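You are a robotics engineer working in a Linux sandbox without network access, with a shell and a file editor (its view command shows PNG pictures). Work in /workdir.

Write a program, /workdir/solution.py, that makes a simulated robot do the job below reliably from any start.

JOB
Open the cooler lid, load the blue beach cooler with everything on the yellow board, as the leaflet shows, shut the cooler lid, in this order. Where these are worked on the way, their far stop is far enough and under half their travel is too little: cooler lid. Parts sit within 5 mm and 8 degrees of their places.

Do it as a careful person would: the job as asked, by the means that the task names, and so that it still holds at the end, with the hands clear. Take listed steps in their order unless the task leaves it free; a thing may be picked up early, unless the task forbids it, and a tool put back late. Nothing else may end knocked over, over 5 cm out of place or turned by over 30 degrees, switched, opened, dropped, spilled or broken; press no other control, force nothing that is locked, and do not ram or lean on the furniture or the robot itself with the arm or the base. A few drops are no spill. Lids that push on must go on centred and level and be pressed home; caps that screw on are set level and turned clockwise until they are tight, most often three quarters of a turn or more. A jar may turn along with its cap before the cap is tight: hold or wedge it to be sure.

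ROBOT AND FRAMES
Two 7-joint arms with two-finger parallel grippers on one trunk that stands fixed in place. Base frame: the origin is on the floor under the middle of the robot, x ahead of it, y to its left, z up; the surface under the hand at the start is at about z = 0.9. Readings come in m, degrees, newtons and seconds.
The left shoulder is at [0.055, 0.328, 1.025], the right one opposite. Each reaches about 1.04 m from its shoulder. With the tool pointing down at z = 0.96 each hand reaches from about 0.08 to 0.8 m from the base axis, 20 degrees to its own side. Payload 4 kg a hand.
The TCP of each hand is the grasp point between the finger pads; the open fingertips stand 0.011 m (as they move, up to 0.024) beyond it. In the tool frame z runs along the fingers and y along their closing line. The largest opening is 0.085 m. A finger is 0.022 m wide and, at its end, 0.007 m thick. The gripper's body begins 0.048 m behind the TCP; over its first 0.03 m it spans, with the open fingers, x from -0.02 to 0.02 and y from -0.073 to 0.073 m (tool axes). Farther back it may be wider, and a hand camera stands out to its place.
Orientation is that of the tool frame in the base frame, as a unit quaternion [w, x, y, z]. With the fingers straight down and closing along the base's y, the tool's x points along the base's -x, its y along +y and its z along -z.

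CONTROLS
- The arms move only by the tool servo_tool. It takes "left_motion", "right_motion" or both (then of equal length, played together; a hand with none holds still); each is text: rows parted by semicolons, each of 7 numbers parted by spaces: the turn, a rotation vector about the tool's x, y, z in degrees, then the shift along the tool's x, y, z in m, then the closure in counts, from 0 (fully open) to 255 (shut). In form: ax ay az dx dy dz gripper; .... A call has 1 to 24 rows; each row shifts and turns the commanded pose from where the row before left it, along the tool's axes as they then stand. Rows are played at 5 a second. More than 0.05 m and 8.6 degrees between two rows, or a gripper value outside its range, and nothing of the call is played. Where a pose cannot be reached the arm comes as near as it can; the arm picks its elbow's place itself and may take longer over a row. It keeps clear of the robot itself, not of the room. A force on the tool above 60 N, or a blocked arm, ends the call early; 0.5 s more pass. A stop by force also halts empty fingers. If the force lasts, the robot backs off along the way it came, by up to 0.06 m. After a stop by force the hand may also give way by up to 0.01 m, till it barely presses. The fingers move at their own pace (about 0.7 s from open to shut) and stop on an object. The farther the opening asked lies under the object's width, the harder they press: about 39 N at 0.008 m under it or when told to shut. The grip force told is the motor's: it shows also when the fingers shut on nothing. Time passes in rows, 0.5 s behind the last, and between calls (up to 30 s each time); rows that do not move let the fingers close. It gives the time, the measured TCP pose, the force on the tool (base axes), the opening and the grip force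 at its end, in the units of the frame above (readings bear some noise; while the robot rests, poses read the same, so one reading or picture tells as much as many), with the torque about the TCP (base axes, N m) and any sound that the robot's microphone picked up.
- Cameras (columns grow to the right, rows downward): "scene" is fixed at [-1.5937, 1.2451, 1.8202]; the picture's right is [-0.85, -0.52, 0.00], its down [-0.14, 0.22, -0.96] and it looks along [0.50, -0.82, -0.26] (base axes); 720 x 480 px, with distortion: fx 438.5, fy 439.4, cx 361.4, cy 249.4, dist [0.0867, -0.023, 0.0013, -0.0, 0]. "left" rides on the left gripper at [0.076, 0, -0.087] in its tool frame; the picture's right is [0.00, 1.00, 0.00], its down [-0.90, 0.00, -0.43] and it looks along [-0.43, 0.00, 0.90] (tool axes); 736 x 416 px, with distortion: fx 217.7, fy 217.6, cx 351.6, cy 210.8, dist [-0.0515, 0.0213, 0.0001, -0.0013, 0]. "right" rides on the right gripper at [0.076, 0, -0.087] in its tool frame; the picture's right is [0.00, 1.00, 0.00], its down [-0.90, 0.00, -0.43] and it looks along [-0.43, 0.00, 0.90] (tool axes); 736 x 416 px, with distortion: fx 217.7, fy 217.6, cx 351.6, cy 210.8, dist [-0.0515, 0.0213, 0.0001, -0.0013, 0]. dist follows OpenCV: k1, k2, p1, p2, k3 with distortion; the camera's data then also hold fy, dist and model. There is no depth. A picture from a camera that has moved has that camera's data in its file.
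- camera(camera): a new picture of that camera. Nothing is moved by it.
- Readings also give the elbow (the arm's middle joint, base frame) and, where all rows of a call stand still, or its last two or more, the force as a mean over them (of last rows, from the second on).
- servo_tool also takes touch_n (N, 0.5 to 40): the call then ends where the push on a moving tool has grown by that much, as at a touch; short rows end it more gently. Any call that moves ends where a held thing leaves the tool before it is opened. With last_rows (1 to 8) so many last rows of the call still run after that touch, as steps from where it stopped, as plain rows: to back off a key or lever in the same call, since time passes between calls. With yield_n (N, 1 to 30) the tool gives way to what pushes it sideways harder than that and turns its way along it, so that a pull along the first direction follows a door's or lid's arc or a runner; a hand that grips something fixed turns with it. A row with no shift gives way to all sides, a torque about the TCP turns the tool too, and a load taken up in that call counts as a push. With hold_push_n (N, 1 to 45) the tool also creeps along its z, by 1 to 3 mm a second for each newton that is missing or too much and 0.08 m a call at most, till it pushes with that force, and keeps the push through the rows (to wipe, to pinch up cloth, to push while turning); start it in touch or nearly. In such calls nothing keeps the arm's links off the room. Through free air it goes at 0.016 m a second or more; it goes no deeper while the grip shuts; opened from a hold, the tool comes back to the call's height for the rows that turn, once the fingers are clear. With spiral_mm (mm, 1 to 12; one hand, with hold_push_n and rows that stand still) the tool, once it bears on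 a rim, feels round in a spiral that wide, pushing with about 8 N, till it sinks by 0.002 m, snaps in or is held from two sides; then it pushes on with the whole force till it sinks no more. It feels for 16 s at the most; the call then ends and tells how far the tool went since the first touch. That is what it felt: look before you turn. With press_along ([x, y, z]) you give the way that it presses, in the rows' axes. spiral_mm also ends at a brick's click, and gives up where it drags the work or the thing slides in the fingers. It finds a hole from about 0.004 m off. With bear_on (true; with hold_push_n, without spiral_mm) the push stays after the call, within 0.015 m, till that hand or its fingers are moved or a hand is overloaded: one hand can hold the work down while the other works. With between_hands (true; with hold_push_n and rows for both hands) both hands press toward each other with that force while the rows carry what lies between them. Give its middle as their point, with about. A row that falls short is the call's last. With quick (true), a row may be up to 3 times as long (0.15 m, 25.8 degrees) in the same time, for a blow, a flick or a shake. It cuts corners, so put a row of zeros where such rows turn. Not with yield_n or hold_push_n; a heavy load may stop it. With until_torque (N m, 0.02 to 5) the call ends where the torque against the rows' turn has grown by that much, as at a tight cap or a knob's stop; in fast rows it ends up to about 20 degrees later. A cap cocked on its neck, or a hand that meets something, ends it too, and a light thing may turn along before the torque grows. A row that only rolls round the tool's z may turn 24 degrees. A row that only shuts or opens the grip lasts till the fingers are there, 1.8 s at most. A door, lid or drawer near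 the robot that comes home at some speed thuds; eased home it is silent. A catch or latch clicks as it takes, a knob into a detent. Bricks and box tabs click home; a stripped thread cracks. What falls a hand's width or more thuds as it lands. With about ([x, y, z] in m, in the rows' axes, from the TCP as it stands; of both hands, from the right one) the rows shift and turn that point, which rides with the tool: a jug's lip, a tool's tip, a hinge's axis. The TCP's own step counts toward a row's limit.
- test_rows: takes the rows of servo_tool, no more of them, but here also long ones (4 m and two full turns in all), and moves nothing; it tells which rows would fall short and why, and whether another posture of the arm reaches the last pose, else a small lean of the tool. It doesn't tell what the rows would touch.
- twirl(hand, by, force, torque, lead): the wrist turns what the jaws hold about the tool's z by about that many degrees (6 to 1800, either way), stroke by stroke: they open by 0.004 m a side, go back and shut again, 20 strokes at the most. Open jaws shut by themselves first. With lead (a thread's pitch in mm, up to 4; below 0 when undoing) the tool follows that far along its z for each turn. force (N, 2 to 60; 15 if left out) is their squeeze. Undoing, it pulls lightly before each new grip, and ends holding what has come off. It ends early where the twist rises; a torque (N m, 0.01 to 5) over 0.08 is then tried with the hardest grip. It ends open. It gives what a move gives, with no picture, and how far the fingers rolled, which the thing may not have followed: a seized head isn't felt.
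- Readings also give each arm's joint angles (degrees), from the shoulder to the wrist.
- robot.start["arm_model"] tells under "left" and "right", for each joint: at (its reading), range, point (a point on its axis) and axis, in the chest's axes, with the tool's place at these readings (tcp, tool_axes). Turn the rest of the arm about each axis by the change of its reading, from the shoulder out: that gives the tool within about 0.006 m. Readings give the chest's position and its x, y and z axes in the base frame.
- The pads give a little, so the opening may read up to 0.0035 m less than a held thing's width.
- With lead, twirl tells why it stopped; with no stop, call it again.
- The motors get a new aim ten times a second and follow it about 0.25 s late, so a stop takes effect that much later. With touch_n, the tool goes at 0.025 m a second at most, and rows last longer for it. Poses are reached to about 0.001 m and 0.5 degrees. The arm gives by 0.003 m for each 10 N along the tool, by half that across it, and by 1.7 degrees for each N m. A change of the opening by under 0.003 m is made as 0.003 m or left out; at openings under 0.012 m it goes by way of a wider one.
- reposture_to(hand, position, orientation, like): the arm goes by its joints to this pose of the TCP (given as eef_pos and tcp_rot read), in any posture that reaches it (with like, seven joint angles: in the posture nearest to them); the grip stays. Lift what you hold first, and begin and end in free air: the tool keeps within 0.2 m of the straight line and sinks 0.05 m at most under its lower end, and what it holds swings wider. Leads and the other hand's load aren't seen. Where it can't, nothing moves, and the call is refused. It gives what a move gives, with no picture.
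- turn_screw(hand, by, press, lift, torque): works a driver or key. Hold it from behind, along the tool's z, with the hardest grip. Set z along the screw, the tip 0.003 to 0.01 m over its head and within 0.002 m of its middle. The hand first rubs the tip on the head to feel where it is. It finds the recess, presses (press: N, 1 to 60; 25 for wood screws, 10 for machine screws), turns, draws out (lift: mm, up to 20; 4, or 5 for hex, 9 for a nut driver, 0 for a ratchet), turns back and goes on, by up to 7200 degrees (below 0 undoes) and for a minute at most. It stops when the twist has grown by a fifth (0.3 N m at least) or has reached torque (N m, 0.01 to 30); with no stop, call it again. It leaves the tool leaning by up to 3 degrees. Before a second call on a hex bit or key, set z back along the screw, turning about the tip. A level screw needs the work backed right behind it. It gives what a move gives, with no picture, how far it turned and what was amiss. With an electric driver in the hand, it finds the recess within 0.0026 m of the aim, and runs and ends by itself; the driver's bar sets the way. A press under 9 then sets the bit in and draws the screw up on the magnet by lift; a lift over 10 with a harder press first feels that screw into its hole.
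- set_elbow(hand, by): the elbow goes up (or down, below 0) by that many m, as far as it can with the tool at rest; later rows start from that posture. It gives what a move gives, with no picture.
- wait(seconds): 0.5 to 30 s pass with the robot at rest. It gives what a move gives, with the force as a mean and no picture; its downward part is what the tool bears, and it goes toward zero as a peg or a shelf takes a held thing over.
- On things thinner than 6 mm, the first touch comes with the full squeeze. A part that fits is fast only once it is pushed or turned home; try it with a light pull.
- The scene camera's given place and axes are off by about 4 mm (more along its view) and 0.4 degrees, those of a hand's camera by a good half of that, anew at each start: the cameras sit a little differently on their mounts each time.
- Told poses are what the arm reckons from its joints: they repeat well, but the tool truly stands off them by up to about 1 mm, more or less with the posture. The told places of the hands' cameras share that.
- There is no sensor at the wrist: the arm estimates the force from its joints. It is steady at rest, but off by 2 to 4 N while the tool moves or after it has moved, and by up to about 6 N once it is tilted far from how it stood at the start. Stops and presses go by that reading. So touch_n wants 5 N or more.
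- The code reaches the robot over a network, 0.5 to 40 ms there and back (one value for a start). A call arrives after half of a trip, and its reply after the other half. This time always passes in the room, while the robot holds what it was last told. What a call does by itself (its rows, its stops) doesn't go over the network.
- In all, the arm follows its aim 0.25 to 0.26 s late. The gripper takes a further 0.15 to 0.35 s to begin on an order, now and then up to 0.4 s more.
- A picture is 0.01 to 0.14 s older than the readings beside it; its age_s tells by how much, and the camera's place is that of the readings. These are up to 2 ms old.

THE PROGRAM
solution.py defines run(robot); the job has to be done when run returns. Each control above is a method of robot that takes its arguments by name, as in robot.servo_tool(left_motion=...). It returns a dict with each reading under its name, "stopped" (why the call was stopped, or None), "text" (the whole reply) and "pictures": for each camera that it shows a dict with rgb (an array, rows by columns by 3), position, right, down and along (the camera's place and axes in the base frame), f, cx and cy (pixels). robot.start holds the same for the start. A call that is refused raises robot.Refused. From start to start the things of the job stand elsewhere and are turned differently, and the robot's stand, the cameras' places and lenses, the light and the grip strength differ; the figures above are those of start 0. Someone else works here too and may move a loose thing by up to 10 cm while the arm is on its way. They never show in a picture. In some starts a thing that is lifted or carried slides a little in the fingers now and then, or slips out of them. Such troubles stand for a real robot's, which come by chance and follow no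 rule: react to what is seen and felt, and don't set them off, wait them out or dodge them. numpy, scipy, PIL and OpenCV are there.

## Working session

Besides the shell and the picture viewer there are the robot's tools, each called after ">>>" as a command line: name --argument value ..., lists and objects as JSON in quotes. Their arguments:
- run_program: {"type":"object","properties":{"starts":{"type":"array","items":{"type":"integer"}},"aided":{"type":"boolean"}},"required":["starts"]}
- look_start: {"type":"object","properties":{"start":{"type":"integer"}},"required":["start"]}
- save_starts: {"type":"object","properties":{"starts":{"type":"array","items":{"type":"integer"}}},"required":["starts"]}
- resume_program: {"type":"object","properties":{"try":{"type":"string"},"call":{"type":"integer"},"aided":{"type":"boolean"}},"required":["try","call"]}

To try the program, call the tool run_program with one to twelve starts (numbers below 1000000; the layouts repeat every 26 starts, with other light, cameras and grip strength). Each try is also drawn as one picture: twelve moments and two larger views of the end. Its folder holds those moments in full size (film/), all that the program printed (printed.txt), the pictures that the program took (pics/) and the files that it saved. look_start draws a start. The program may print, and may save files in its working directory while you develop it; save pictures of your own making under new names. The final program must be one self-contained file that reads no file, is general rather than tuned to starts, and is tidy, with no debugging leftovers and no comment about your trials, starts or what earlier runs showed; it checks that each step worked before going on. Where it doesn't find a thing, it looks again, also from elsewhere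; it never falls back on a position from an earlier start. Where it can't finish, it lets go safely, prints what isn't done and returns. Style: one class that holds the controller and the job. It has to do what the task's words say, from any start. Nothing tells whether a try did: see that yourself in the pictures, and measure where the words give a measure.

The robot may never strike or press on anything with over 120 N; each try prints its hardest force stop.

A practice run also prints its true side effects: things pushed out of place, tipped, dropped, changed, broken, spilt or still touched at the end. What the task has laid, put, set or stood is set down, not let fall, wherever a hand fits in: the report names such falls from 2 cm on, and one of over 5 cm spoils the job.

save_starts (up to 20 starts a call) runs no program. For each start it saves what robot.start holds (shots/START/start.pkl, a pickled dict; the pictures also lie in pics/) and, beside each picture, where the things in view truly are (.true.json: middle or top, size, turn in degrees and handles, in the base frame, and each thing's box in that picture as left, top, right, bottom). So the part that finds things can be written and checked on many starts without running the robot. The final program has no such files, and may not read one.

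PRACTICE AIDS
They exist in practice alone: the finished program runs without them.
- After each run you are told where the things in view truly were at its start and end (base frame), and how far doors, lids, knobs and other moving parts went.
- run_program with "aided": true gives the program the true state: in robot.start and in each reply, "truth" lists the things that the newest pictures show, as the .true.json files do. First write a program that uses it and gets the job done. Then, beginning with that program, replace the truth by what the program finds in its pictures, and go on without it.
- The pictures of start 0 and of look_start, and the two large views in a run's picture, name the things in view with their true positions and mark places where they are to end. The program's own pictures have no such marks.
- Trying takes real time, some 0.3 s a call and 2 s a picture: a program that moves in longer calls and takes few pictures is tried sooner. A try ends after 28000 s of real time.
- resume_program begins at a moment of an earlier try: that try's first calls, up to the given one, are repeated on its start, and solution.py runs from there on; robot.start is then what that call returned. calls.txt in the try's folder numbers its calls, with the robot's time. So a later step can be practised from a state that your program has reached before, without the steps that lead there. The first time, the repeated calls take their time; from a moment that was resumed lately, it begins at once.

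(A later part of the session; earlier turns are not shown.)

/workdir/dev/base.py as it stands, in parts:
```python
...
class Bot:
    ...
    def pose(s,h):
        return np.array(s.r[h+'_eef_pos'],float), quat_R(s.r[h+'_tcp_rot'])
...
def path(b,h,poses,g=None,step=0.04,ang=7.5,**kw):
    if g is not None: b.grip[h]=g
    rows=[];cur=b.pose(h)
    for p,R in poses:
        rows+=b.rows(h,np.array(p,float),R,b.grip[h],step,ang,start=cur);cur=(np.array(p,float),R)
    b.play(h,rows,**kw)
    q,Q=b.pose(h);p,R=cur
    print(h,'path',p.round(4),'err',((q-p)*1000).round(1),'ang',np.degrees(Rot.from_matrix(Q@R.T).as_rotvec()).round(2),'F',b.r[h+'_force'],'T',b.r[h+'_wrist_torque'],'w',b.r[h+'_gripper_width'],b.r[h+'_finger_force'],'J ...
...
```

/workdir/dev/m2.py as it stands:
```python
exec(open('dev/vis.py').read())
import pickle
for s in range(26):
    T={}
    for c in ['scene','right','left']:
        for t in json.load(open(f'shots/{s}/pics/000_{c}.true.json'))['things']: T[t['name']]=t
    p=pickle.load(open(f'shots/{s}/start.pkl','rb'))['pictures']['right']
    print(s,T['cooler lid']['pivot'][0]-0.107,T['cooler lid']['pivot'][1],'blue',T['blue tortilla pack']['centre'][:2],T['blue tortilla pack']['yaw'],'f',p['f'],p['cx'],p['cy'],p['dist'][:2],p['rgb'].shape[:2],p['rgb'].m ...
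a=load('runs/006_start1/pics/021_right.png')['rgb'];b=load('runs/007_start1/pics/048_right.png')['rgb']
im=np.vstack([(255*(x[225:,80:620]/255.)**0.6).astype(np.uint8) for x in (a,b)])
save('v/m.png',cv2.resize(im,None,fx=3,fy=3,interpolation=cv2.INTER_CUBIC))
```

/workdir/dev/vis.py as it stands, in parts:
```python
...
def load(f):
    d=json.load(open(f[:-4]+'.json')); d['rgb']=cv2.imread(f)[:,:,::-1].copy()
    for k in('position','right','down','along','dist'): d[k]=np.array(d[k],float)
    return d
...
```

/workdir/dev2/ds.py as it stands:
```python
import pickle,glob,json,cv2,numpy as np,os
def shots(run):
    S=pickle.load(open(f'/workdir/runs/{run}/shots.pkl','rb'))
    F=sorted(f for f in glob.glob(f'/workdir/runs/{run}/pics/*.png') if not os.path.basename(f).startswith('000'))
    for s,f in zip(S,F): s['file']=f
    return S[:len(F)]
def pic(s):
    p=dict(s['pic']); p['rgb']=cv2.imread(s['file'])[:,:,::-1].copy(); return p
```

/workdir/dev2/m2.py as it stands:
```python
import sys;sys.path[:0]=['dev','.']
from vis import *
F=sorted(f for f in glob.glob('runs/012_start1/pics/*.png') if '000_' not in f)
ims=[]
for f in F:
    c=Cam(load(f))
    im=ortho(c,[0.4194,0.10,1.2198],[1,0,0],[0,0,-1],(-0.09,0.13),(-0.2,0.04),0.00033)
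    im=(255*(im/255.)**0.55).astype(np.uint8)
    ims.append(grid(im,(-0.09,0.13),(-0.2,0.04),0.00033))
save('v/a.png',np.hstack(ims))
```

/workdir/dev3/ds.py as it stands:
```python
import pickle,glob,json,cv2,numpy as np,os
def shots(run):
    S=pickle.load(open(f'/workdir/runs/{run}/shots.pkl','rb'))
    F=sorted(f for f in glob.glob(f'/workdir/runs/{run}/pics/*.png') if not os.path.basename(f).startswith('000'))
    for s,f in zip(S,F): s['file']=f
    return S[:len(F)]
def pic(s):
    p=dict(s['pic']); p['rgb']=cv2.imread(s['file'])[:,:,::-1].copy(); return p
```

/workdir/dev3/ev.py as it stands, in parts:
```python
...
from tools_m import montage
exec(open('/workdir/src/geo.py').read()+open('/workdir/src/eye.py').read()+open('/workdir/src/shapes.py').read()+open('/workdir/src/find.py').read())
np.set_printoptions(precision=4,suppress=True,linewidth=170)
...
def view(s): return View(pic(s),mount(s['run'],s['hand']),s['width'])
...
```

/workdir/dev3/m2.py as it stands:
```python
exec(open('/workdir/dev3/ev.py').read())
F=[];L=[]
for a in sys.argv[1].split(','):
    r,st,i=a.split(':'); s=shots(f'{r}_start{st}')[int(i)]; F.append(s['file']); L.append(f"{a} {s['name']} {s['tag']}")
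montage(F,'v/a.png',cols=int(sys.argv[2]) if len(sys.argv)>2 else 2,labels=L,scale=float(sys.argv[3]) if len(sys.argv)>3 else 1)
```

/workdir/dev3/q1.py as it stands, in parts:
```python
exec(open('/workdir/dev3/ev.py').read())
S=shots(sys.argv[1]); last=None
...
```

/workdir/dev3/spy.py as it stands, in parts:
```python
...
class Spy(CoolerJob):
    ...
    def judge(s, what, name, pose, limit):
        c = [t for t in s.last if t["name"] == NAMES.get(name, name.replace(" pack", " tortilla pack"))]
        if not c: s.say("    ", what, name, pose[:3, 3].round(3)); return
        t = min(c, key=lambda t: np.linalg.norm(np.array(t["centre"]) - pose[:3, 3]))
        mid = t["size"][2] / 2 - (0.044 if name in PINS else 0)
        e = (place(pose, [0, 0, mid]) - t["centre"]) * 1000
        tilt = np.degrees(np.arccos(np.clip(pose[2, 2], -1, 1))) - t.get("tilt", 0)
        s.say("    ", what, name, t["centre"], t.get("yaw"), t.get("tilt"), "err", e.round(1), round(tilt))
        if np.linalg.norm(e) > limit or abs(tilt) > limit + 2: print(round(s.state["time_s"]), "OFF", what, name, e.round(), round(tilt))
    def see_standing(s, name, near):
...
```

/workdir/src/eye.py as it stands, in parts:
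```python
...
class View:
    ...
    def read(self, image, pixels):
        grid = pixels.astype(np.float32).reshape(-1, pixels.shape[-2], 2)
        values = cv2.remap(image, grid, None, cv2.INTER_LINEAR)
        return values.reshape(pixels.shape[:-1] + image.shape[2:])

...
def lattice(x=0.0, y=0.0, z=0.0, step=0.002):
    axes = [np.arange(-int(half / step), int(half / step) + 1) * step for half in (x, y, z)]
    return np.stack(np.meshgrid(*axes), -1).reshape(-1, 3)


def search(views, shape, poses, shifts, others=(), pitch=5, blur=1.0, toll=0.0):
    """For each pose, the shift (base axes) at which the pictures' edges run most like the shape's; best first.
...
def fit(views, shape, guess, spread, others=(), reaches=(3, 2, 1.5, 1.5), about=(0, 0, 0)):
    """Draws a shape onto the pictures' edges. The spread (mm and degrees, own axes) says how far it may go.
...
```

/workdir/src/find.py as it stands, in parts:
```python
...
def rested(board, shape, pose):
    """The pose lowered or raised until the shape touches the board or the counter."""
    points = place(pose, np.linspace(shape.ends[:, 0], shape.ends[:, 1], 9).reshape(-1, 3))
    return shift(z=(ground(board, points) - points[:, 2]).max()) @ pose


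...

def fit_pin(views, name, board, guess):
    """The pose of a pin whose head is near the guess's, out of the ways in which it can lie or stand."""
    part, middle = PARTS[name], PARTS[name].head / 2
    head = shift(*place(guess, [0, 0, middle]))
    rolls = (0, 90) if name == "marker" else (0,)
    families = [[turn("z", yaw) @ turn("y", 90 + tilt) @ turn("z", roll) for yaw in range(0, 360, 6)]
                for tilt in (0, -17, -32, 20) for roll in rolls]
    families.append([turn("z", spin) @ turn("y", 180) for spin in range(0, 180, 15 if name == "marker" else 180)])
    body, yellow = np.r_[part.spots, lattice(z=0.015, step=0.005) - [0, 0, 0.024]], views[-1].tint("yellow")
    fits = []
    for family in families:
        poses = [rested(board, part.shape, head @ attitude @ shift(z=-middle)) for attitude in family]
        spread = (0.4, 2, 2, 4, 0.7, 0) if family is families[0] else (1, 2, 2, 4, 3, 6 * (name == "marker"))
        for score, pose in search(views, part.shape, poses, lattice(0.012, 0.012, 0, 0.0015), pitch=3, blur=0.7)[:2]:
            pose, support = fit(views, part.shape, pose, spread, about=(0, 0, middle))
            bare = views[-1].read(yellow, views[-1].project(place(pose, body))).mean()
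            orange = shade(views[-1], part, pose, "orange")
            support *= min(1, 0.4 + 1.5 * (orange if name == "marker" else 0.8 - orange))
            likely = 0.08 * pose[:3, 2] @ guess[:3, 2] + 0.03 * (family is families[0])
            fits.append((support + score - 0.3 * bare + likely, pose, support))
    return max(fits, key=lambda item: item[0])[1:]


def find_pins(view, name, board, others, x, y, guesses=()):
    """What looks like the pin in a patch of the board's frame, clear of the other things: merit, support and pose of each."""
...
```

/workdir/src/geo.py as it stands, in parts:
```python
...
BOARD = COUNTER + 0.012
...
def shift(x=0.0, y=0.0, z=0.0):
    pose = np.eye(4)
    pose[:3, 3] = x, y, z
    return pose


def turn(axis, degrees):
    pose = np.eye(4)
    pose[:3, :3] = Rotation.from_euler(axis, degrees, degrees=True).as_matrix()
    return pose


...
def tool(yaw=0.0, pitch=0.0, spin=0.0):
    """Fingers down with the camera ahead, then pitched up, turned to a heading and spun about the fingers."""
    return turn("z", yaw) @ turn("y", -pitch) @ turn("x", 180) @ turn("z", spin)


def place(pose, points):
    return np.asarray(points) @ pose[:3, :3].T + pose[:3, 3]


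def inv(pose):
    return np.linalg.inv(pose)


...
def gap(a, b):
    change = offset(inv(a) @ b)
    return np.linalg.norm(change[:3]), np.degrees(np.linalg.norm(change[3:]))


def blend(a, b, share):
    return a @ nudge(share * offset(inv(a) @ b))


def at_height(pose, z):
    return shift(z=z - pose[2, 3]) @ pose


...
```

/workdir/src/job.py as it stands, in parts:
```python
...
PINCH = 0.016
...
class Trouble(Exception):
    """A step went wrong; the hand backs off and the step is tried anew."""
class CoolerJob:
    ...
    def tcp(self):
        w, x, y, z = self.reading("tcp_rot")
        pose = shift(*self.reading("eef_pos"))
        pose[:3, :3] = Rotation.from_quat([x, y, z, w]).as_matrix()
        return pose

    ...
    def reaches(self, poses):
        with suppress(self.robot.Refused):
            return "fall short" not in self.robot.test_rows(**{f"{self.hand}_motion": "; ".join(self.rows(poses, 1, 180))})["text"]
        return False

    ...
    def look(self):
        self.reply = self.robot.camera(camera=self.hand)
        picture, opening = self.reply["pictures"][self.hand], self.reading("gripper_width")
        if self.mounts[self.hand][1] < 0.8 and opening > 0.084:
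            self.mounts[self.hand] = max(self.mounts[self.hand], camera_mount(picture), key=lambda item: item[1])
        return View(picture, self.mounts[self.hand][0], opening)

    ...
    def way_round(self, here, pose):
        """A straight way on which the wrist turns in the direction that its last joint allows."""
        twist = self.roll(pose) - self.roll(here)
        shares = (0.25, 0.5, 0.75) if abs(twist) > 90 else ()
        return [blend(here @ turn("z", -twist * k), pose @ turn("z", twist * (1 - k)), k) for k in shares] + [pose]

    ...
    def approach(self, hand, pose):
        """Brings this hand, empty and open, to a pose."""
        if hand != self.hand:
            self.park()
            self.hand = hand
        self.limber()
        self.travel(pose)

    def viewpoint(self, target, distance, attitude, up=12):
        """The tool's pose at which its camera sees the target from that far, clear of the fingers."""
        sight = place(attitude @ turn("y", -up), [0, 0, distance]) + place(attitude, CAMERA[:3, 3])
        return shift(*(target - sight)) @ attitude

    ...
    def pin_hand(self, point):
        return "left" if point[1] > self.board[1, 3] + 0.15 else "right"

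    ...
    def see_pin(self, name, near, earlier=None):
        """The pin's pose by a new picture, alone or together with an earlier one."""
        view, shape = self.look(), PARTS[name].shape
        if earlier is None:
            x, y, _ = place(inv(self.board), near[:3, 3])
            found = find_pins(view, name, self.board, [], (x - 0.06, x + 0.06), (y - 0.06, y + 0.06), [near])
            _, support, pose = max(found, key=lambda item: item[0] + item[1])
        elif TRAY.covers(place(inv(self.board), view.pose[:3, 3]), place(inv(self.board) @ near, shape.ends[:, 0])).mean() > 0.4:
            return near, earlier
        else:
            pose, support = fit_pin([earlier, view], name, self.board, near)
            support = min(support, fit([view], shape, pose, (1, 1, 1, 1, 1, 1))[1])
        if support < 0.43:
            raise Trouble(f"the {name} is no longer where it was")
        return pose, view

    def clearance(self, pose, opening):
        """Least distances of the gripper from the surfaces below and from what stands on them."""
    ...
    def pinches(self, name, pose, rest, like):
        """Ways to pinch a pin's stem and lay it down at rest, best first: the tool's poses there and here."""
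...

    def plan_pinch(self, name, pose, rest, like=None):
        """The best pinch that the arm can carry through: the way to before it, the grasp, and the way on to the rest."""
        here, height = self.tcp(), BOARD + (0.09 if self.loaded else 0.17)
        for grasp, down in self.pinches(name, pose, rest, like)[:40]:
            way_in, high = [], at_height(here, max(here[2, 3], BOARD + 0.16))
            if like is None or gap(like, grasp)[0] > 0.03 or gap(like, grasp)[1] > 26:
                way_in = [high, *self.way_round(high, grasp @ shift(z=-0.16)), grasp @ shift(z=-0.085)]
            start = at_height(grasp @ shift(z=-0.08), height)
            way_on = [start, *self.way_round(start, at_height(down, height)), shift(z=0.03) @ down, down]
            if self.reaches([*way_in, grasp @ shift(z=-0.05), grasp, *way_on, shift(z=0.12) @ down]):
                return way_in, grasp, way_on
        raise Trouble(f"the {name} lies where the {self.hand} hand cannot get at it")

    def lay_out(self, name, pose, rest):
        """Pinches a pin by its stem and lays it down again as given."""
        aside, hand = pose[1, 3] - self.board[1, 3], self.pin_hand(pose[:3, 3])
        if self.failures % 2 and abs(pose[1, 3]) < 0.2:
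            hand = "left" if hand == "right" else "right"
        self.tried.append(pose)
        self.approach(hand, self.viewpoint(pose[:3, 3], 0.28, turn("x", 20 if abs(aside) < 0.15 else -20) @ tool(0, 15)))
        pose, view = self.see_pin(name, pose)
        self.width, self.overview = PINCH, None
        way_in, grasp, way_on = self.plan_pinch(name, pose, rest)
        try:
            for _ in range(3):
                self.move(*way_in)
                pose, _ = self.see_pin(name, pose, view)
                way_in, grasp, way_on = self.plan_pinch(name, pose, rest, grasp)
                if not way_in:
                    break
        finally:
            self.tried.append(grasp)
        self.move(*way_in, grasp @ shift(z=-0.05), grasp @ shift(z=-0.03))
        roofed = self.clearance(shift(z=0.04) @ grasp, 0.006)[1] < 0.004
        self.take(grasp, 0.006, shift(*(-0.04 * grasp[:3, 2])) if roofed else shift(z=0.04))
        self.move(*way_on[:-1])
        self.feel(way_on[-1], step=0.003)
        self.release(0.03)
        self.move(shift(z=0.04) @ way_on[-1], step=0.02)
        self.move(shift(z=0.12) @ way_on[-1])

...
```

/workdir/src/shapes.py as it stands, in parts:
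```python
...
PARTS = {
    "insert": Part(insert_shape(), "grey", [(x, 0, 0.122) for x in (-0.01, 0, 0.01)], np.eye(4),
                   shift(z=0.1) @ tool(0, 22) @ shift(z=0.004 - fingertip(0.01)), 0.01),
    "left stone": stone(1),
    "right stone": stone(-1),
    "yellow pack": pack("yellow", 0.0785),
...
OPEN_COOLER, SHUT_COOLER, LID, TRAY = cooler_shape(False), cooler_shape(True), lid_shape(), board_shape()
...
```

```bash
cd /workdir && awk '$1>395 && $1<472' runs/035_start61/log.txt | cut -c1-220 
```

```text
 395.4 grip take r [ 0.431 -0.058  0.939] e [0.2 0.  0. ] F [-1.4, 0.2, 2.6] w 0.0061 27.6 J [ 19  30 -27  91  16  65  38] 
 396.9 move take r [ 0.431 -0.058  0.979] e [-0.4  0.1  0.1] F [-0.8, 1.1, 0.4] w 0.0061 26.8 J [ 19  28 -28  86  15  71  40] 
 400.8 move lay_out r [ 0.517 -0.443  1.028] e [ 0.2 -0.8  1.6] F [0.1, -0.3, 0.4] w 0.0055 27.3 J [-12  19   3  86   0  69  -4] 
 403.5 feel lay_out r [ 0.517 -0.443  0.998] e [ 1.3  0.7 -0.7] F [-0.4, 0.3, 1.5] w 0.0055 27.0 J [-12  20   3  91  -1  63  -4] 
 404.9 grip release r [ 0.518 -0.443  0.998] e [ 0.  -0.2  0. ] F [-0.3, 0.3, 1.9] w 0.0299 0.0 J [-12  20   3  91  -1  63  -4] 
 406.0 move lay_out r [ 0.517 -0.443  1.038] e [-0.2 -0.2  0.3] F [-0.9, 0.9, -0.8] w 0.0299 0.0 J [-12  19   3  86  -1  70  -4] 
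 406.9 move lay_out r [ 0.517 -0.443  1.118] e [-0.   1.5 -0.2] F [0.6, -1.2, 0.7] w 0.0299 0.0 J [-11  17   3  73   0  84  -5] 
 408.4   LOOK 6 thermometer practice<run
 408.4 STEP thermometer
 410.1 move travel r [ 0.39  -0.488  1.179] e [ 0.8 -0.8  0.1] F [-0.5, -0.2, 2.6] w 0.0853 0.2 J [-24  -2   8  86  -8  83  32] 
 410.1   LOOK 7 thermometer locate_pin<locate_pin
 413.4 move travel r [ 0.39  -0.389  1.16 ] e [-0.3  0.6 -0.2] F [-0.9, -1.7, 1.7] w 0.0853 0.1 J [-15  -8 -22  98  21  77  -7] 
 413.4   LOOK 8 thermometer locate_pin<locate_pin
 417.3 move travel r [ 0.392 -0.168  1.179] e [-0.4  0.5  0.9] F [-1.1, -1.0, 0.9] w 0.0853 0.0 J [ -4  -1 -35  85   7  83 -31] 
 417.3   LOOK 9 thermometer locate_pin<locate_pin
 420.5 move travel r [ 0.392 -0.268  1.16 ] e [ 0.1 -0.9  0.2] F [-0.7, 1.1, 1.0] w 0.0853 0.0 J [ -2  -8   8  99 -23  78   9] 
 420.5   LOOK 10 thermometer locate_pin<locate_pin
 423.6 unwind park r [ 0.35 -0.35  1.26] e [0.1 0.  0.4] F [-0.4, 2.2, -1.2] w 0.0853 0.1 J [ -2 -11   2  78  -1  98  -1] 
 428.6 move travel l [0.394 0.152 1.179] e [ 0.  -0.1 -0.1] F [-1.3, -0.6, -0.6] w 0.0853 0.0 J [  4   1 -30  83   9  84 -35] 
 428.6   LOOK 11 thermometer locate_pin<locate_pin
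 431.8 move travel l [0.394 0.251 1.16 ] e [-0.3  0.4  0.4] F [-0.8, 0.6, -0.1] w 0.0853 0.0 J [  5  -9  11  99 -22  76   5] 
 431.8   LOOK 12 thermometer locate_pin<locate_pin
 431.8      locate thermometer [0.645, -0.453, 0.916] -11.0 90 err [ 2.4 -1.4 -0.4] 0
 435.4 unwind park l [0.35 0.35 1.26] e [-0.1 -0.5 -0.1] F [-0.8, 0.2, -0.4] w 0.0853 0.0 J [  3 -12   6  79   0  97  -2] 
 440.2 move travel r [ 0.579 -0.409  1.081] e [ 0.2 -0.3  0.3] F [-1.9, 0.6, 1.7] w 0.0853 0.1 J [19 19 24 84 13 63  0] 
 440.2   LOOK 13 thermometer see_pin<see_pin
 440.2      pin thermometer [0.645, -0.453, 0.916] -11.0 90 err [ 1.8 -5.9 -5. ] -17
 446.4 move lay_out r [ 0.645 -0.466  1.012] e [ 0.3 -0.1  0.6] F [0.3, 1.4, 2.1] w 0.0165 0.0 J [ -7  45  30  50 -31  93 -72] 
 446.4   LOOK 14 thermometer see_pin<see_pin
 446.4      pin thermometer [0.645, -0.453, 0.916] -11.0 90 err [ 1.6 -1.1 -0.4] 0
 448.9 move lay_out r [ 0.645 -0.463  0.956] e [-0.3  0.1 -0.3] F [0.6, -0.7, 3.0] w 0.0165 0.1 J [-16  49  24  56 -44  91 -62] 
 450.6 feel take r [ 0.648 -0.449  0.93 ] e [ 0.8  0.1 -0.6] F [1.1, -0.7, 3.3] w 0.0165 0.0 J [-15  50  24  60 -44  86 -61] 
 451.7 grip take r [ 0.648 -0.449  0.929] e [0.1 0.1 0.2] F [1.2, -0.7, 3.4] w 0.0055 27.1 J [-15  50  24  60 -44  86 -61] 
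 453.2 move take r [ 0.649 -0.449  0.97 ] e [ 0.1 -1.   0. ] F [-0.3, 0.9, 0.0] w 0.0055 27.5 J [-15  48  24  56 -44  91 -64] 
 456.9 move lay_out r [ 0.434 -0.063  0.974] e [-0.6  0.6 -0.3] F [-0.1, 1.5, 2.1] w 0.0055 27.5 J [ 27  21  13 103 -38  60 -77] 
 459.4 feel lay_out r [ 0.434 -0.063  0.944] e [ 0.5  0.3 -0.6] F [-1.3, 0.0, 2.1] w 0.0055 27.9 J [ 26  23  12 105 -40  56 -73] 
 460.5 grip release r [ 0.435 -0.063  0.944] e [0.  0.  0.1] F [-1.4, 0.0, 2.4] w 0.0299 0.1 J [ 26  23  12 105 -40  56 -73] 
 461.6 move lay_out r [ 0.434 -0.063  0.984] e [-0.1  0.1  0.5] F [0.0, -0.3, -2.5] w 0.0299 0.1 J [ 27  20  13 102 -38  61 -78] 
 462.8 move lay_out r [ 0.434 -0.063  1.064] e [ 0.2 -0.4  0. ] F [0.6, -0.1, -0.1] w 0.0299 0.1 J [ 28  15  14  92 -33  72 -86] 
 469.6 move travel r [ 0.437 -0.193  1.045] e [-0.9  0.5  0.2] F [-1.1, 1.9, 1.6] w 0.0853 0.1 J [ -1  13   6 103 -38  74 111] 
 469.6   LOOK 15 thermometer see_pin<see_pin
 469.6      pin thermometer [0.434, -0.063, 0.923] -3.0 73 err [1.6 0.4 0.6] 2
```

```bash
cd /workdir && python3 - <<'E'
p='src/job.py'; s=open(p).read()
old=s[s.index("    def plan_pinch(self"):s.index("        pose, view = self.see_pin(name, pose)\n        self.width, self.overview = PINCH")]
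new='''    def is_clear(self, way, margin):
        return all(self.clearance(blend(a, b, share), PINCH)[1] > margin for a, b in zip(way, way[1:]) for share in np.arange(1, 7) / 6)

    def plan_pinch(self, name, pose, rest, like=None):
        """The best pinch that the arm can carry through: the way to before it, the grasp, and the way on to the rest."""
        here = self.tcp()
        for grasp, down in self.pinches(name, pose, rest, like)[:40]:
            way_in, high = [], at_height(here, max(here[2, 3], BOARD + 0.16))
            if like is None or gap(like, grasp)[0] > 0.03 or gap(like, grasp)[1] > 26:
                way_in = [high, *self.way_round(high, grasp @ shift(z=-0.16)), grasp @ shift(z=-0.085)]
            for height in BOARD + np.array([0.09 if self.loaded else 0.17, 0.21]):
                start = at_height(grasp @ shift(z=-0.08), height)
                way_on = [start, *self.way_round(start, at_height(down, height)), shift(z=0.03) @ down, down]
                if (self.is_clear([*way_in, grasp @ shift(z=-0.05)], 0) and self.is_clear(way_on[:-2], 0.004)
                        and self.reaches([*way_in, grasp @ shift(z=-0.05), grasp, *way_on, shift(z=0.12) @ down])):
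                    return way_in, grasp, way_on
        raise Trouble(f"the {name} lies where the {self.hand} hand cannot get at it")

    def lay_out(self, name, pose, rest):
        """Pinches a pin by its stem and lays it down again as given."""
        hand = self.pin_hand(pose[:3, 3])
        if self.failures % 2 and abs(pose[1, 3]) < 0.2:
            hand = "left" if hand == "right" else "right"
        lean = 20 if hand == "right" and pose[1, 3] > self.board[1, 3] - 0.15 else -20
        self.tried.append(pose)
        self.approach(hand, self.viewpoint([*pose[:2, 3], BOARD + 0.02], 0.28, turn("x", lean) @ tool(0, 15)))
'''
s=s.replace(old,new)
open(p,'w').write(s)
p='src/find.py'; s=open(p).read()
old=s[s.index("    families = [[turn("):s.index("    body, yellow = np.r_")]
new='''    x, y, _ = np.abs(place(inv(board), head[:3, 3]))
    hooked = [(34, 0.007)] if x < 0.07 and 0.14 < y < 0.38 else []
    families = [(lift, [turn("z", yaw) @ turn("y", 90 + tilt) @ turn("z", roll) for yaw in range(0, 360, 6)])
                for tilt, lift in [(0, 0), (-17, 0), (-32, 0), (20, 0), *hooked] for roll in rolls]
    families.append((0, [turn("z", spin) @ turn("y", 180) for spin in range(0, 180, 15 if name == "marker" else 180)]))
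'''
s=s.replace(old,new)
s=s.replace('''    for family in families:
        poses = [rested(board, part.shape, head @ attitude @ shift(z=-middle)) for attitude in family]
        spread = (0.4, 2, 2, 4, 0.7, 0) if family is families[0] else''','''    for rank, (lift, attitudes) in enumerate(families):
        poses = [shift(z=lift) @ rested(board, part.shape, head @ attitude @ shift(z=-middle)) for attitude in attitudes]
        spread = (0.4, 2, 2, 4, 0.7, 0) if rank == 0 else''')
s=s.replace("0.03 * (family is families[0])","0.03 * (rank == 0)")
open(p,'w').write(s)
E
cat > dev3/q2.py <<'E'
# re-fit the pin in the two-view shots of a run
exec(open('/workdir/dev3/ev.py').read())
run=sys.argv[1]; S=shots(run); name=sys.argv[2]
for s in S: s['run']=run.replace('035','033')
prev=None
for i,s in enumerate(S):
    t=[t for t in s['truth'] if name in t['name']]
    if not t or 'see_pin' not in s['tag'] or t[0].get('tilt',0)<100 or t[0]['tilt']>170: continue
    t=t[0]; v=view(s)
    def err(p): return ((place(p,[0,0,t['size'][2]/2-0.044])-t['centre'])*1000).round(1), round(np.degrees(np.arccos(p[2,2]))-t['tilt'])
    if s['width']>0.08:
        x,y,_=place(inv(s['board']),t['centre']); f=find_pins(v,name,s['board'],[],(x-.06,x+.06),(y-.06,y+.06))
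        if not f: print(i,'none'); continue
        _,sup,p=max(f,key=lambda a:a[0]+a[1]); prev=v,p; print(i,'one',*err(p),round(sup,2))
    elif prev:
        p,sup=fit_pin([prev[0],v],name,s['board'],prev[1]); print(i,'  two',*err(p),round(sup,2),round(fit([v],PARTS[name].shape,p,(1,)*6)[1],2),round(fit([v],PARTS[name].shape,p,(1,)*6,[(TRAY,s['board'])])[1],2))
E
python3 - <<'E'
import subprocess
print(subprocess.run("ls runs/035_start61/pics | head -3; ls runs/035_start61/pics | wc -l",shell=True,capture_output=True,text=True,cwd='/workdir').stdout)
E
python3 -c "
import pickle;print(len(pickle.load(open('/workdir/runs/035_start61/shots.pkl','rb'))))"
```

```text
228_right.json
228_right.png
231_right.json
280

139
```

```bash
cd /workdir && ls runs/035_start61/pics | head -6; ls runs/035_start61/pics/*.png | wc -l; python3 - <<'E'
p='dev3/ds.py'; s=open(p).read()
s=s.replace("    for s,f in zip(S,F)","    F.sort(key=lambda f:int(os.path.basename(f).split('_')[0])); F=F[-len(S):] if S else F\n    for s,f in zip(S,F)")
open(p,'w').write(s)
E
python3 dev3/q2.py 035_start61 thermometer
```

```text
228_right.json
228_right.png
231_right.json
231_right.png
233_right.json
233_right.png
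140
27 one [ 2.6 -1.1 -1.1] 0 0.75
28   two [ 1.5 -0.4 -0.4] 1 0.61 0.69 0.68
34 one [  2.9  -4.  -13.5] -14 0.5
35   two [ 2.2 -1.1 -1.7] 0 0.59 0.66 0.66
37 one [  2.9  -4.1 -13.4] -14 0.54
38   two [ 0.5 -2.4 -0.9] 2 0.49 0.5 0.56
40 one [  4.5  -5.4 -13.3] -13 0.49
41   two [ 2.3 -1.  -1.5] 0 0.53 0.57 0.55
43 one [ 2.9 -0.5 -2. ] -1 0.57
44   two [ 2.3 -1.3 -1.9] 0 0.58 0.61 0.6
49 one [-42.5 -52.   -1.6] 1 0.57
50   two [-42.5 -52.   -1.7] 0 0.6 0.0 0.0
53 one [  2.7  -3.7 -13.6] -14 0.51
54   two [ 1.8 -0.3 -2.6] -2 0.49 0.51 0.53
60 one [ 1.8 -3.8 -1.7] 0 0.52
62 one [ 1.6 -3.5 -1.8] -1 0.56
63   two [ 1.3 -0.2 -1.9] -1 0.54 0.63 0.62
69 one [  2.8  -4.5 -13.6] -13 0.48
70   two [ 1.9 -1.4 -2.5] 0 0.54 0.62 0.61
72 one [  3.8  -5.2 -13.5] -13 0.54
73   two [ 1.3 -1.3 -2.5] -1 0.52 0.55 0.55
79 one [ 2.9 -1.9 -1.4] -2 0.74
80   two [ 2.2 -0.6 -1.1] -2 0.59 0.57 0.57
```

```bash
cd /workdir && sed -i 's/if np.linalg.norm(e) > limit or abs(tilt) > limit + 2: print/if (np.linalg.norm(e) > limit or abs(tilt) > limit + 2) and (what != "locate" or np.linalg.norm(e) > 40): print/' dev3/spy.py && (echo 'NAME,SEED,COUNT="thermometer",2,16'; cat dev3/x6.py) > dev3/_x.py; python3 dev3/res.py 033_start61 43 dev3/_x.py
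```

```text
1440 lines
/workdir/runs/033_start61/pics/226_right.png 328.0 look_inside<is_loaded
194 328.0 s camera
```

>>> resume_program --try "033_start61" --call 194 --aided true

```text
start 61: the program ran to its end; ended at 646 s after 169 calls; force stops 0; side effects: none; picture: runs/036_start61/film.png
truly, at the start (base frame, m): cooler lid middle [0.703, -0.255, 1.078], turned to -0.0 degrees (shut 0.0, open 108.0); cooler insert middle [0.416, -0.183, 0.973], turned 95.0 degrees; warming stone middle [0.436, 0.012, 0.965], turned -90.0 degrees; warming stone middle [0.433, -0.348, 0.965], turned -90.0 degrees; yellow tortilla pack middle [0.433, -0.423, 0.965], turned -90.0 degrees; blue tortilla pack middle [0.437, 0.167, 0.965], turned -90.0 degrees; red tortilla pack middle [0.432, -0.503, 0.965], turned -90.0 degrees; green tortilla pack middle [0.436, 0.087, 0.965], turned -90.0 degrees; table marker middle [0.355, 0.265, 0.918], turned -75.0 degrees; cooler handle middle [0.607, -0.255, 1.0], turned to 112.0 degrees (shut 112.0, open 0.0); yellow parts board middle [0.434, -0.168, 0.922], turned -90.0 degrees; dial middle [0.64, 0.29, 0.948], turned to 0.0 degrees (shut 0.0, open 355.0); kitchen timer middle [0.64, 0.29, 0.917], turned -100.0 degrees; beach cooler middle [0.705, -0.255, 0.982], turned -90.0 degrees; middle drawer middle [0.469, -0.368, 0.754], slid to 0.0 (shut 0.0, open 0.38)
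truly, at the end (base frame, m): cooler lid middle [0.861, -0.258, 1.166], turned to 108.0 degrees (shut 0.0, open 108.0); cooler insert middle [0.709, -0.258, 0.979], turned 90.0 degrees; warming stone middle [0.71, -0.149, 0.991], turned -90.0 degrees; warming stone middle [0.71, -0.368, 0.991], turned -90.0 degrees; yellow tortilla pack middle [0.711, -0.179, 0.991], turned -90.0 degrees; blue tortilla pack middle [0.71, -0.223, 0.991], turned -90.0 degrees; red tortilla pack middle [0.71, -0.293, 0.991], turned -90.0 degrees; green tortilla pack middle [0.707, -0.337, 0.991], turned -90.0 degrees; dial thermometer middle [0.427, -0.347, 0.971], turned -30.0 degrees; table marker middle [0.355, 0.265, 0.918], turned -75.0 degrees; cooler handle middle [0.611, -0.257, 1.0], turned to 112.0 degrees (shut 112.0, open 0.0); yellow parts board middle [0.434, -0.168, 0.922], turned -90.0 degrees
truly, parts that move: cooler lid turns from 0 (shut) to 108 (open) degrees: -0 at the start, -0 to 108 on the way, 108 at the end; cooler handle turns from 112 (shut) to 0 (open) degrees: 112 at the start, 112 to 112 on the way, 112 at the end; dial turns from 0 (shut) to 355 (open) degrees: 0 at the start, 0 to 0 on the way, 0 at the end; middle drawer slides from 0 (shut) to 380 (open) mm: 0 at the start, 0 to 0 on the way, 0 at the end; press lever turns from 0 (shut) to 183 (open) degrees: 183 at the start, 183 to 183 on the way, 183 at the end; right drawer slides from 0 (shut) to 380 (open) mm: 0 at the start, 0 to 0 on the way, 0 at the end; left drawer slides from 0 (shut) to 380 (open) mm: 0 at the start, 0 to 0 on the way, 0 at the end
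ok 0 0 47
  dropped [([-0.008, -0.179, 0.969], -30.0, 161)]
423 OFF locate thermometer [ -0.  28. -43.] -71
427 OFF pin thermometer [ -3. -30. -42.] -103
thermometer: the thermometer lies where the right hand cannot get at it
   at 427 shot 8 lay_out>plan_pinch
433 OFF locate thermometer [ 31. -13. -43.] -71
436 OFF pin thermometer [-13. -23. -42.] -104
thermometer: the thermometer lies where the right hand cannot get at it
   at 436 shot 10 lay_out>plan_pinch
443 OFF locate thermometer [ 32.  16. -43.] -71
447 OFF pin thermometer [-17. -19. -42.] -104
thermometer: the thermometer is no longer where it was
   at 452 shot 13 lay_out>see_pin>see_pin
480 OFF locate thermometer [-17. -21. -42.] -103
489 OFF pin thermometer [ 20. -16. -42.] -103
thermometer: the thermometer is no longer where it was
   at 494 shot 21 lay_out>see_pin>see_pin
526 OFF locate thermometer [-17. -21. -42.] -103
534 OFF pin thermometer [ -8. -25. -42.] -104
thermometer: the thermometer is no longer where it was
   at 540 shot 29 lay_out>see_pin>see_pin
571 OFF locate thermometer [ 17. -21. -42.] -104
580 OFF pin thermometer [ 20. -16. -42.] -104
584 OFF pin thermometer [ 22.  -7. -43.] -104
588 OFF pin thermometer [ 22.  -7. -43.] -104
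thermometer: the fingers met something on their way
   at 591 shot 38 lay_out>take
621 OFF locate thermometer [ -0.  27. -43.] -71
629 OFF pin thermometer [ -2. -31. -42.] -103
thermometer: the thermometer is no longer where it was
   at 635 shot 46 lay_out>see_pin>see_pin
FAILED 1
```

```bash
cd /workdir && cat runs/036_start61/printed.txt | head -60
```

```text
ok 0 0 47
  dropped [([-0.008, -0.179, 0.969], -30.0, 161)]
423 OFF locate thermometer [ -0.  28. -43.] -71
427 OFF pin thermometer [ -3. -30. -42.] -103
thermometer: the thermometer lies where the right hand cannot get at it
   at 427 shot 8 lay_out>plan_pinch
433 OFF locate thermometer [ 31. -13. -43.] -71
436 OFF pin thermometer [-13. -23. -42.] -104
thermometer: the thermometer lies where the right hand cannot get at it
   at 436 shot 10 lay_out>plan_pinch
443 OFF locate thermometer [ 32.  16. -43.] -71
447 OFF pin thermometer [-17. -19. -42.] -104
thermometer: the thermometer is no longer where it was
   at 452 shot 13 lay_out>see_pin>see_pin
480 OFF locate thermometer [-17. -21. -42.] -103
489 OFF pin thermometer [ 20. -16. -42.] -103
thermometer: the thermometer is no longer where it was
   at 494 shot 21 lay_out>see_pin>see_pin
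526 OFF locate thermometer [-17. -21. -42.] -103
534 OFF pin thermometer [ -8. -25. -42.] -104
thermometer: the thermometer is no longer where it was
   at 540 shot 29 lay_out>see_pin>see_pin
571 OFF locate thermometer [ 17. -21. -42.] -104
580 OFF pin thermometer [ 20. -16. -42.] -104
584 OFF pin thermometer [ 22.  -7. -43.] -104
588 OFF pin thermometer [ 22.  -7. -43.] -104
thermometer: the fingers met something on their way
   at 591 shot 38 lay_out>take
621 OFF locate thermometer [ -0.  27. -43.] -71
629 OFF pin thermometer [ -2. -31. -42.] -103
thermometer: the thermometer is no longer where it was
   at 635 shot 46 lay_out>see_pin>see_pin
FAILED 1
```

```bash
cd /workdir && python3 - <<'E'
p='src/find.py'; s=open(p).read()
s=s.replace("hooked = [(34, 0.007)] if","hooked = [(34, 0.007), (71, 0.027), (90, 0.032)] if")
open(p,'w').write(s)
E
sed -i 's/ or t\[0\]\[.tilt.\]>170//; s/run.replace(.035.,.033.)/"033_start61"/' dev3/q2.py; python3 dev3/q2.py 036_start61 thermometer;  python3 dev3/m2.py 036:61:7,036:61:8,036:61:12,036:61:13 2
```

```text
1 one [ 2.5 -2.9 -0.3] -1 0.64
2   two [ 0.9 -4.1  0.4] -3 0.4 0.39 0.58
8 one [ 1.4 -0.3 -0.5] -1 0.94
10 one [ 1.  -0.   0.2] 0 0.97
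12 one [ 0.7 -1.6 -0.9] -1 0.95
13   two [ 1.2 -0.7  1.3] 1 0.72 0.65 0.65
20 one [1.3 0.1 0.4] 0 0.81
21   two [1.2 0.1 0.8] 1 0.69 0.6 0.61
28 one [1.4 0.2 0.4] 1 0.83
29   two [ 1.4 -0.2 -0.5] 1 0.75 0.69 0.69
36 one [ 1.3 -0.5  0.4] 1 0.88
37   two [ 1.5 -0.7  0. ] 2 0.74 0.65 0.67
38   two [1.1 0.  1. ] 1 0.82 0.78 0.8
45 one [ 1.3 -1.1 -1.2] -2 0.87
46   two [ 1.  -0.4  0.5] 1 0.72 0.62 0.63
```

View /workdir/v/a.png

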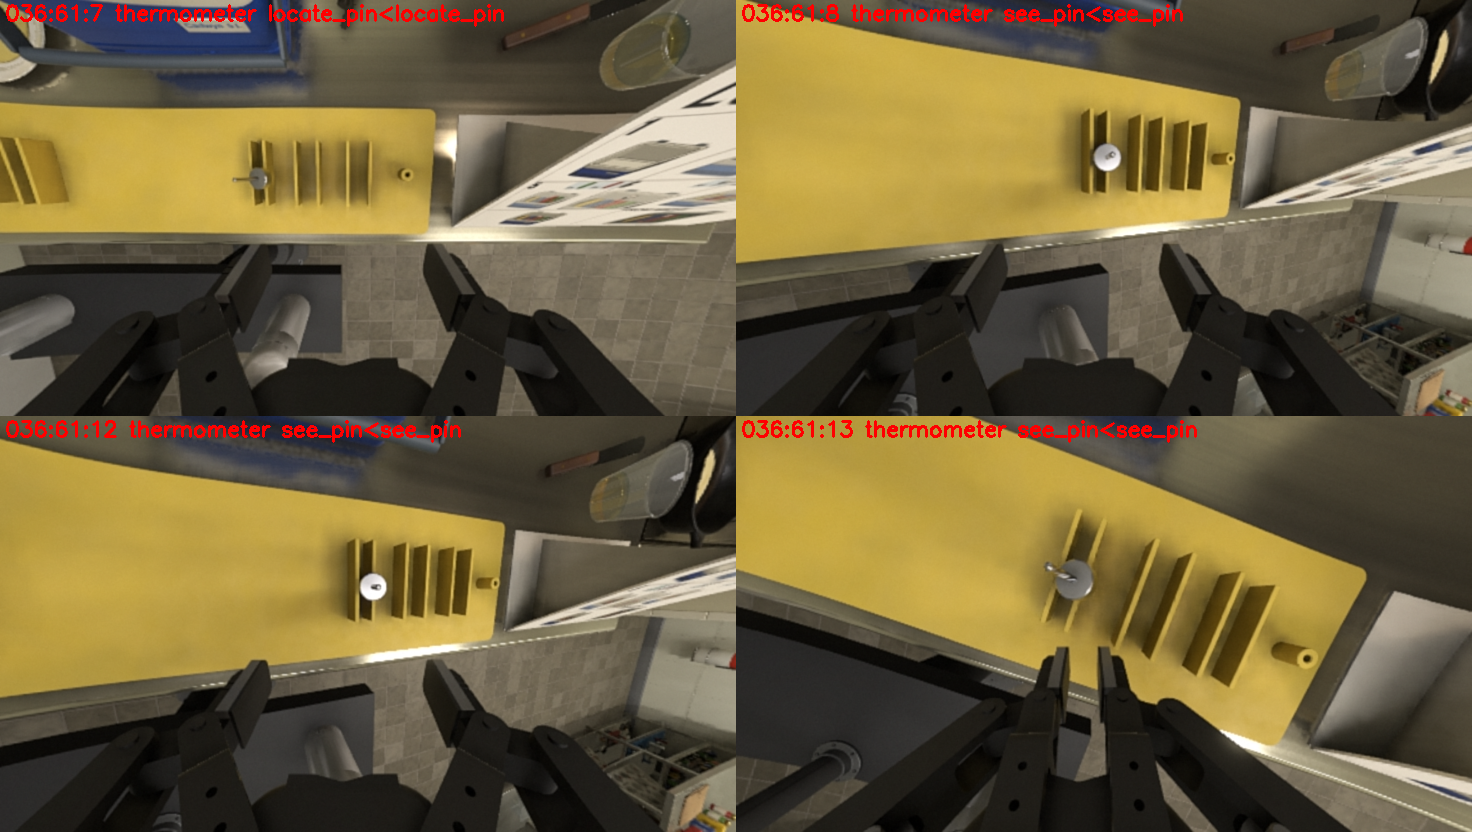

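```bash
cd /workdir && python3 - <<'E'
p='src/find.py'; s=open(p).read()
s=s.replace("""            pose, support = fit(views, part.shape, pose, spread, about=(0, 0, middle))""","""            pose, support = fit(views, part.shape, pose, spread, others, about=(0, 0, middle))""")
s=s.replace("""in search(views, part.shape, poses, lattice(0.012, 0.012, 0, 0.0015), pitch=3, blur=0.7)[:2]:""","""in search(views, part.shape, poses, lattice(0.012, 0.012, 0, 0.0015), others, pitch=3, blur=0.7)[:2]:""")
s=s.replace("def fit_pin(views, name, board, guess):","def fit_pin(views, name, board, guess, others=()):")
open(p,'w').write(s)
p='src/job.py'; s=open(p).read()
old=s[s.index("        view, shape = self.look(), PARTS[name].shape\n"):s.index("        if support < 0.43:")]
new='''        view, walls = self.look(), [(TRAY, self.board)]
        if earlier is None:
            x, y, _ = place(inv(self.board), near[:3, 3])
            found = find_pins(view, name, self.board, [], (x - 0.06, x + 0.06), (y - 0.06, y + 0.06), [near])
            _, support, pose = max(found, key=lambda item: item[0] + item[1])
        else:
            pose, support = fit_pin([earlier, view], name, self.board, near, walls)
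            support = min(support, fit([view], PARTS[name].shape, pose, (1, 1, 1, 1, 1, 1), walls)[1])
'''
s=s.replace(old,new)
open(p,'w').write(s)
E
cat > dev3/q2.py <<'E'
# re-fit the pins in the two-view shots of runs, with and without occlusion
exec(open('/workdir/dev3/ev.py').read())
for run in sys.argv[1].split(','):
  for d in sorted(glob.glob(f'/workdir/runs/{run}*')):
    r=os.path.basename(d); S=shots(r); prev=None
    for i,s in enumerate(S):
        s['run']=r if r[:3] not in('034','035','036') else '033_start61'
        name='marker' if 'marker' in s['name'] else 'thermometer'
        t=[t for t in s['truth'] if name in t['name']]
        if not t or 'see_pin' not in s['tag']: continue
        t=t[0]; v=view(s); W=[(TRAY,s['board'])]
        def err(p): return np.linalg.norm((place(p,[0,0,t['size'][2]/2-0.044])-t['centre'])*1000).round(1), round(np.degrees(np.arccos(np.clip(p[2,2],-1,1)))-t.get('tilt',0))
        if i and 'see_pin' not in S[i-1]['tag'] or s['time']-S[i-1]['time']>9.9 and s['width']>0.08 and prev is None or (s['width']>0.08 and S[i-1]['width']<0.08):
            x,y,_=place(inv(s['board']),t['centre']); f=find_pins(v,name,s['board'],[],(x-.06,x+.06),(y-.06,y+.06))
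            if not f: print(r,i,'none'); prev=None; continue
            _,sup,p=max(f,key=lambda a:a[0]+a[1]); prev=v,p; one=(*err(p),round(sup,2))
        elif prev:
            o=[]
            for w in ((),W):
                t0=time.time(); p,sup=fit_pin([prev[0],v],name,s['board'],prev[1],w); o.append((*err(p),round(min(sup,fit([v],PARTS[name].shape,p,(1,)*6,w)[1]),2),round(time.time()-t0,1)))
            if len(sys.argv)>2 or one[0]>6 or any(a[0]>3.3 or abs(a[1])>4 or a[2]<0.5 for a in o): print(r,i,name[:4],t.get('tilt'),'one',*one,'| plain',*o[0],'| walls',*o[1])
E
python3 dev3/q2.py 033,036 2>&1 | tail -40
```

```text
033_start61 46 ther 180 one 2.3 0 0.64 | plain 2.8 -2 0.29 1.4 | walls 2.0 -2 0.59 1.8
033_start61 50 ther 180 one 2.6 -1 0.63 | plain 30.9 -2 0.26 1.5 | walls 1.9 -2 0.57 1.8
033_start61 54 ther 180 one 2.3 -1 0.63 | plain 32.0 -2 0.28 1.4 | walls 1.4 -2 0.5 1.7
033_start61 63 ther 180 one 2.8 0 0.65 | plain 31.1 -2 0.28 1.3 | walls 2.7 0 0.33 1.6
033_start61 72 ther 180 one 2.5 -1 0.66 | plain 2.8 -1 0.3 1.3 | walls 2.2 -2 0.61 1.6
033_start61 80 none
036_start61 2 ther 180 one 3.8 -1 0.64 | plain 4.2 -3 0.39 1.2 | walls 1.5 -2 0.59 1.5
```

```bash
cd /workdir && (echo 'NAME,SEED,COUNT="thermometer",2,16'; cat dev3/x6.py) > dev3/_x.py; python3 dev3/res.py 033_start61 43 dev3/_x.py
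```

```text
1438 lines
/workdir/runs/033_start61/pics/226_right.png 328.0 look_inside<is_loaded
194 328.0 s camera
```

>>> resume_program --try "033_start61" --call 194 --aided true

```text
start 61: the program ran to its end; ended at 923 s after 306 calls; force stops 0; side effects: none; picture: runs/037_start61/film.png
truly, at the start (base frame, m): cooler lid middle [0.703, -0.255, 1.078], turned to -0.0 degrees (shut 0.0, open 108.0); cooler insert middle [0.416, -0.183, 0.973], turned 95.0 degrees; warming stone middle [0.436, 0.012, 0.965], turned -90.0 degrees; warming stone middle [0.433, -0.348, 0.965], turned -90.0 degrees; yellow tortilla pack middle [0.433, -0.423, 0.965], turned -90.0 degrees; blue tortilla pack middle [0.437, 0.167, 0.965], turned -90.0 degrees; red tortilla pack middle [0.432, -0.503, 0.965], turned -90.0 degrees; green tortilla pack middle [0.436, 0.087, 0.965], turned -90.0 degrees; table marker middle [0.355, 0.265, 0.918], turned -75.0 degrees; cooler handle middle [0.607, -0.255, 1.0], turned to 112.0 degrees (shut 112.0, open 0.0); yellow parts board middle [0.434, -0.168, 0.922], turned -90.0 degrees; dial middle [0.64, 0.29, 0.948], turned to 0.0 degrees (shut 0.0, open 355.0); kitchen timer middle [0.64, 0.29, 0.917], turned -100.0 degrees; beach cooler middle [0.705, -0.255, 0.982], turned -90.0 degrees; middle drawer middle [0.469, -0.368, 0.754], slid to 0.0 (shut 0.0, open 0.38)
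truly, at the end (base frame, m): cooler lid middle [0.861, -0.258, 1.166], turned to 108.0 degrees (shut 0.0, open 108.0); cooler insert middle [0.709, -0.258, 0.979], turned 90.0 degrees; warming stone middle [0.71, -0.149, 0.991], turned -90.0 degrees; warming stone middle [0.71, -0.368, 0.991], turned -90.0 degrees; yellow tortilla pack middle [0.711, -0.179, 0.991], turned -90.0 degrees; blue tortilla pack middle [0.71, -0.223, 0.991], turned -90.0 degrees; red tortilla pack middle [0.71, -0.293, 0.991], turned -90.0 degrees; green tortilla pack middle [0.707, -0.337, 0.991], turned -90.0 degrees; dial thermometer middle [0.479, -0.461, 0.923], turned 29.0 degrees; table marker middle [0.355, 0.265, 0.918], turned -75.0 degrees; cooler handle middle [0.611, -0.257, 1.0], turned to 112.0 degrees (shut 112.0, open 0.0); yellow parts board middle [0.434, -0.168, 0.922], turned -90.0 degrees
truly, parts that move: cooler lid turns from 0 (shut) to 108 (open) degrees: -0 at the start, -0 to 108 on the way, 108 at the end; cooler handle turns from 112 (shut) to 0 (open) degrees: 112 at the start, 112 to 112 on the way, 112 at the end; dial turns from 0 (shut) to 355 (open) degrees: 0 at the start, 0 to 0 on the way, 0 at the end; middle drawer slides from 0 (shut) to 380 (open) mm: 0 at the start, 0 to 0 on the way, 0 at the end; press lever turns from 0 (shut) to 183 (open) degrees: 183 at the start, 183 to 183 on the way, 183 at the end; right drawer slides from 0 (shut) to 380 (open) mm: 0 at the start, 0 to 0 on the way, 0 at the end; left drawer slides from 0 (shut) to 380 (open) mm: 0 at the start, 0 to 0 on the way, 0 at the end
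ok 0 0 47
  dropped [([-0.014, -0.175, 0.968], -64.0, 152)]
421 OFF locate thermometer [  0.  18. -47.] -79
ok 1 0 52
  dropped [([-0.009, -0.317, 0.948], -40.0, 127)]
ok 2 0 43
  dropped [([-0.013, -0.298, 0.939], 46.0, 180)]
thermometer: did not stay
   at 621 shot 24 
ok 3 1 106
  dropped [([0.045, -0.292, 0.922], 35.0, 78)]
thermometer: the thermometer lies where the right hand cannot get at it
   at 720 shot 33 lay_out>plan_pinch
thermometer: the thermometer lies where the right hand cannot get at it
   at 730 shot 35 lay_out>plan_pinch
thermometer: the fingers met something on their way
   at 753 shot 38 lay_out>take
thermometer: the fingers met something on their way
   at 776 shot 41 lay_out>take
thermometer: the fingers met something on their way
   at 808 shot 44 lay_out>take
thermometer: the fingers met something on their way
   at 860 shot 53 lay_out>take
thermometer: the fingers met something on their way
   at 909 shot 61 lay_out>take
FAILED 4
```

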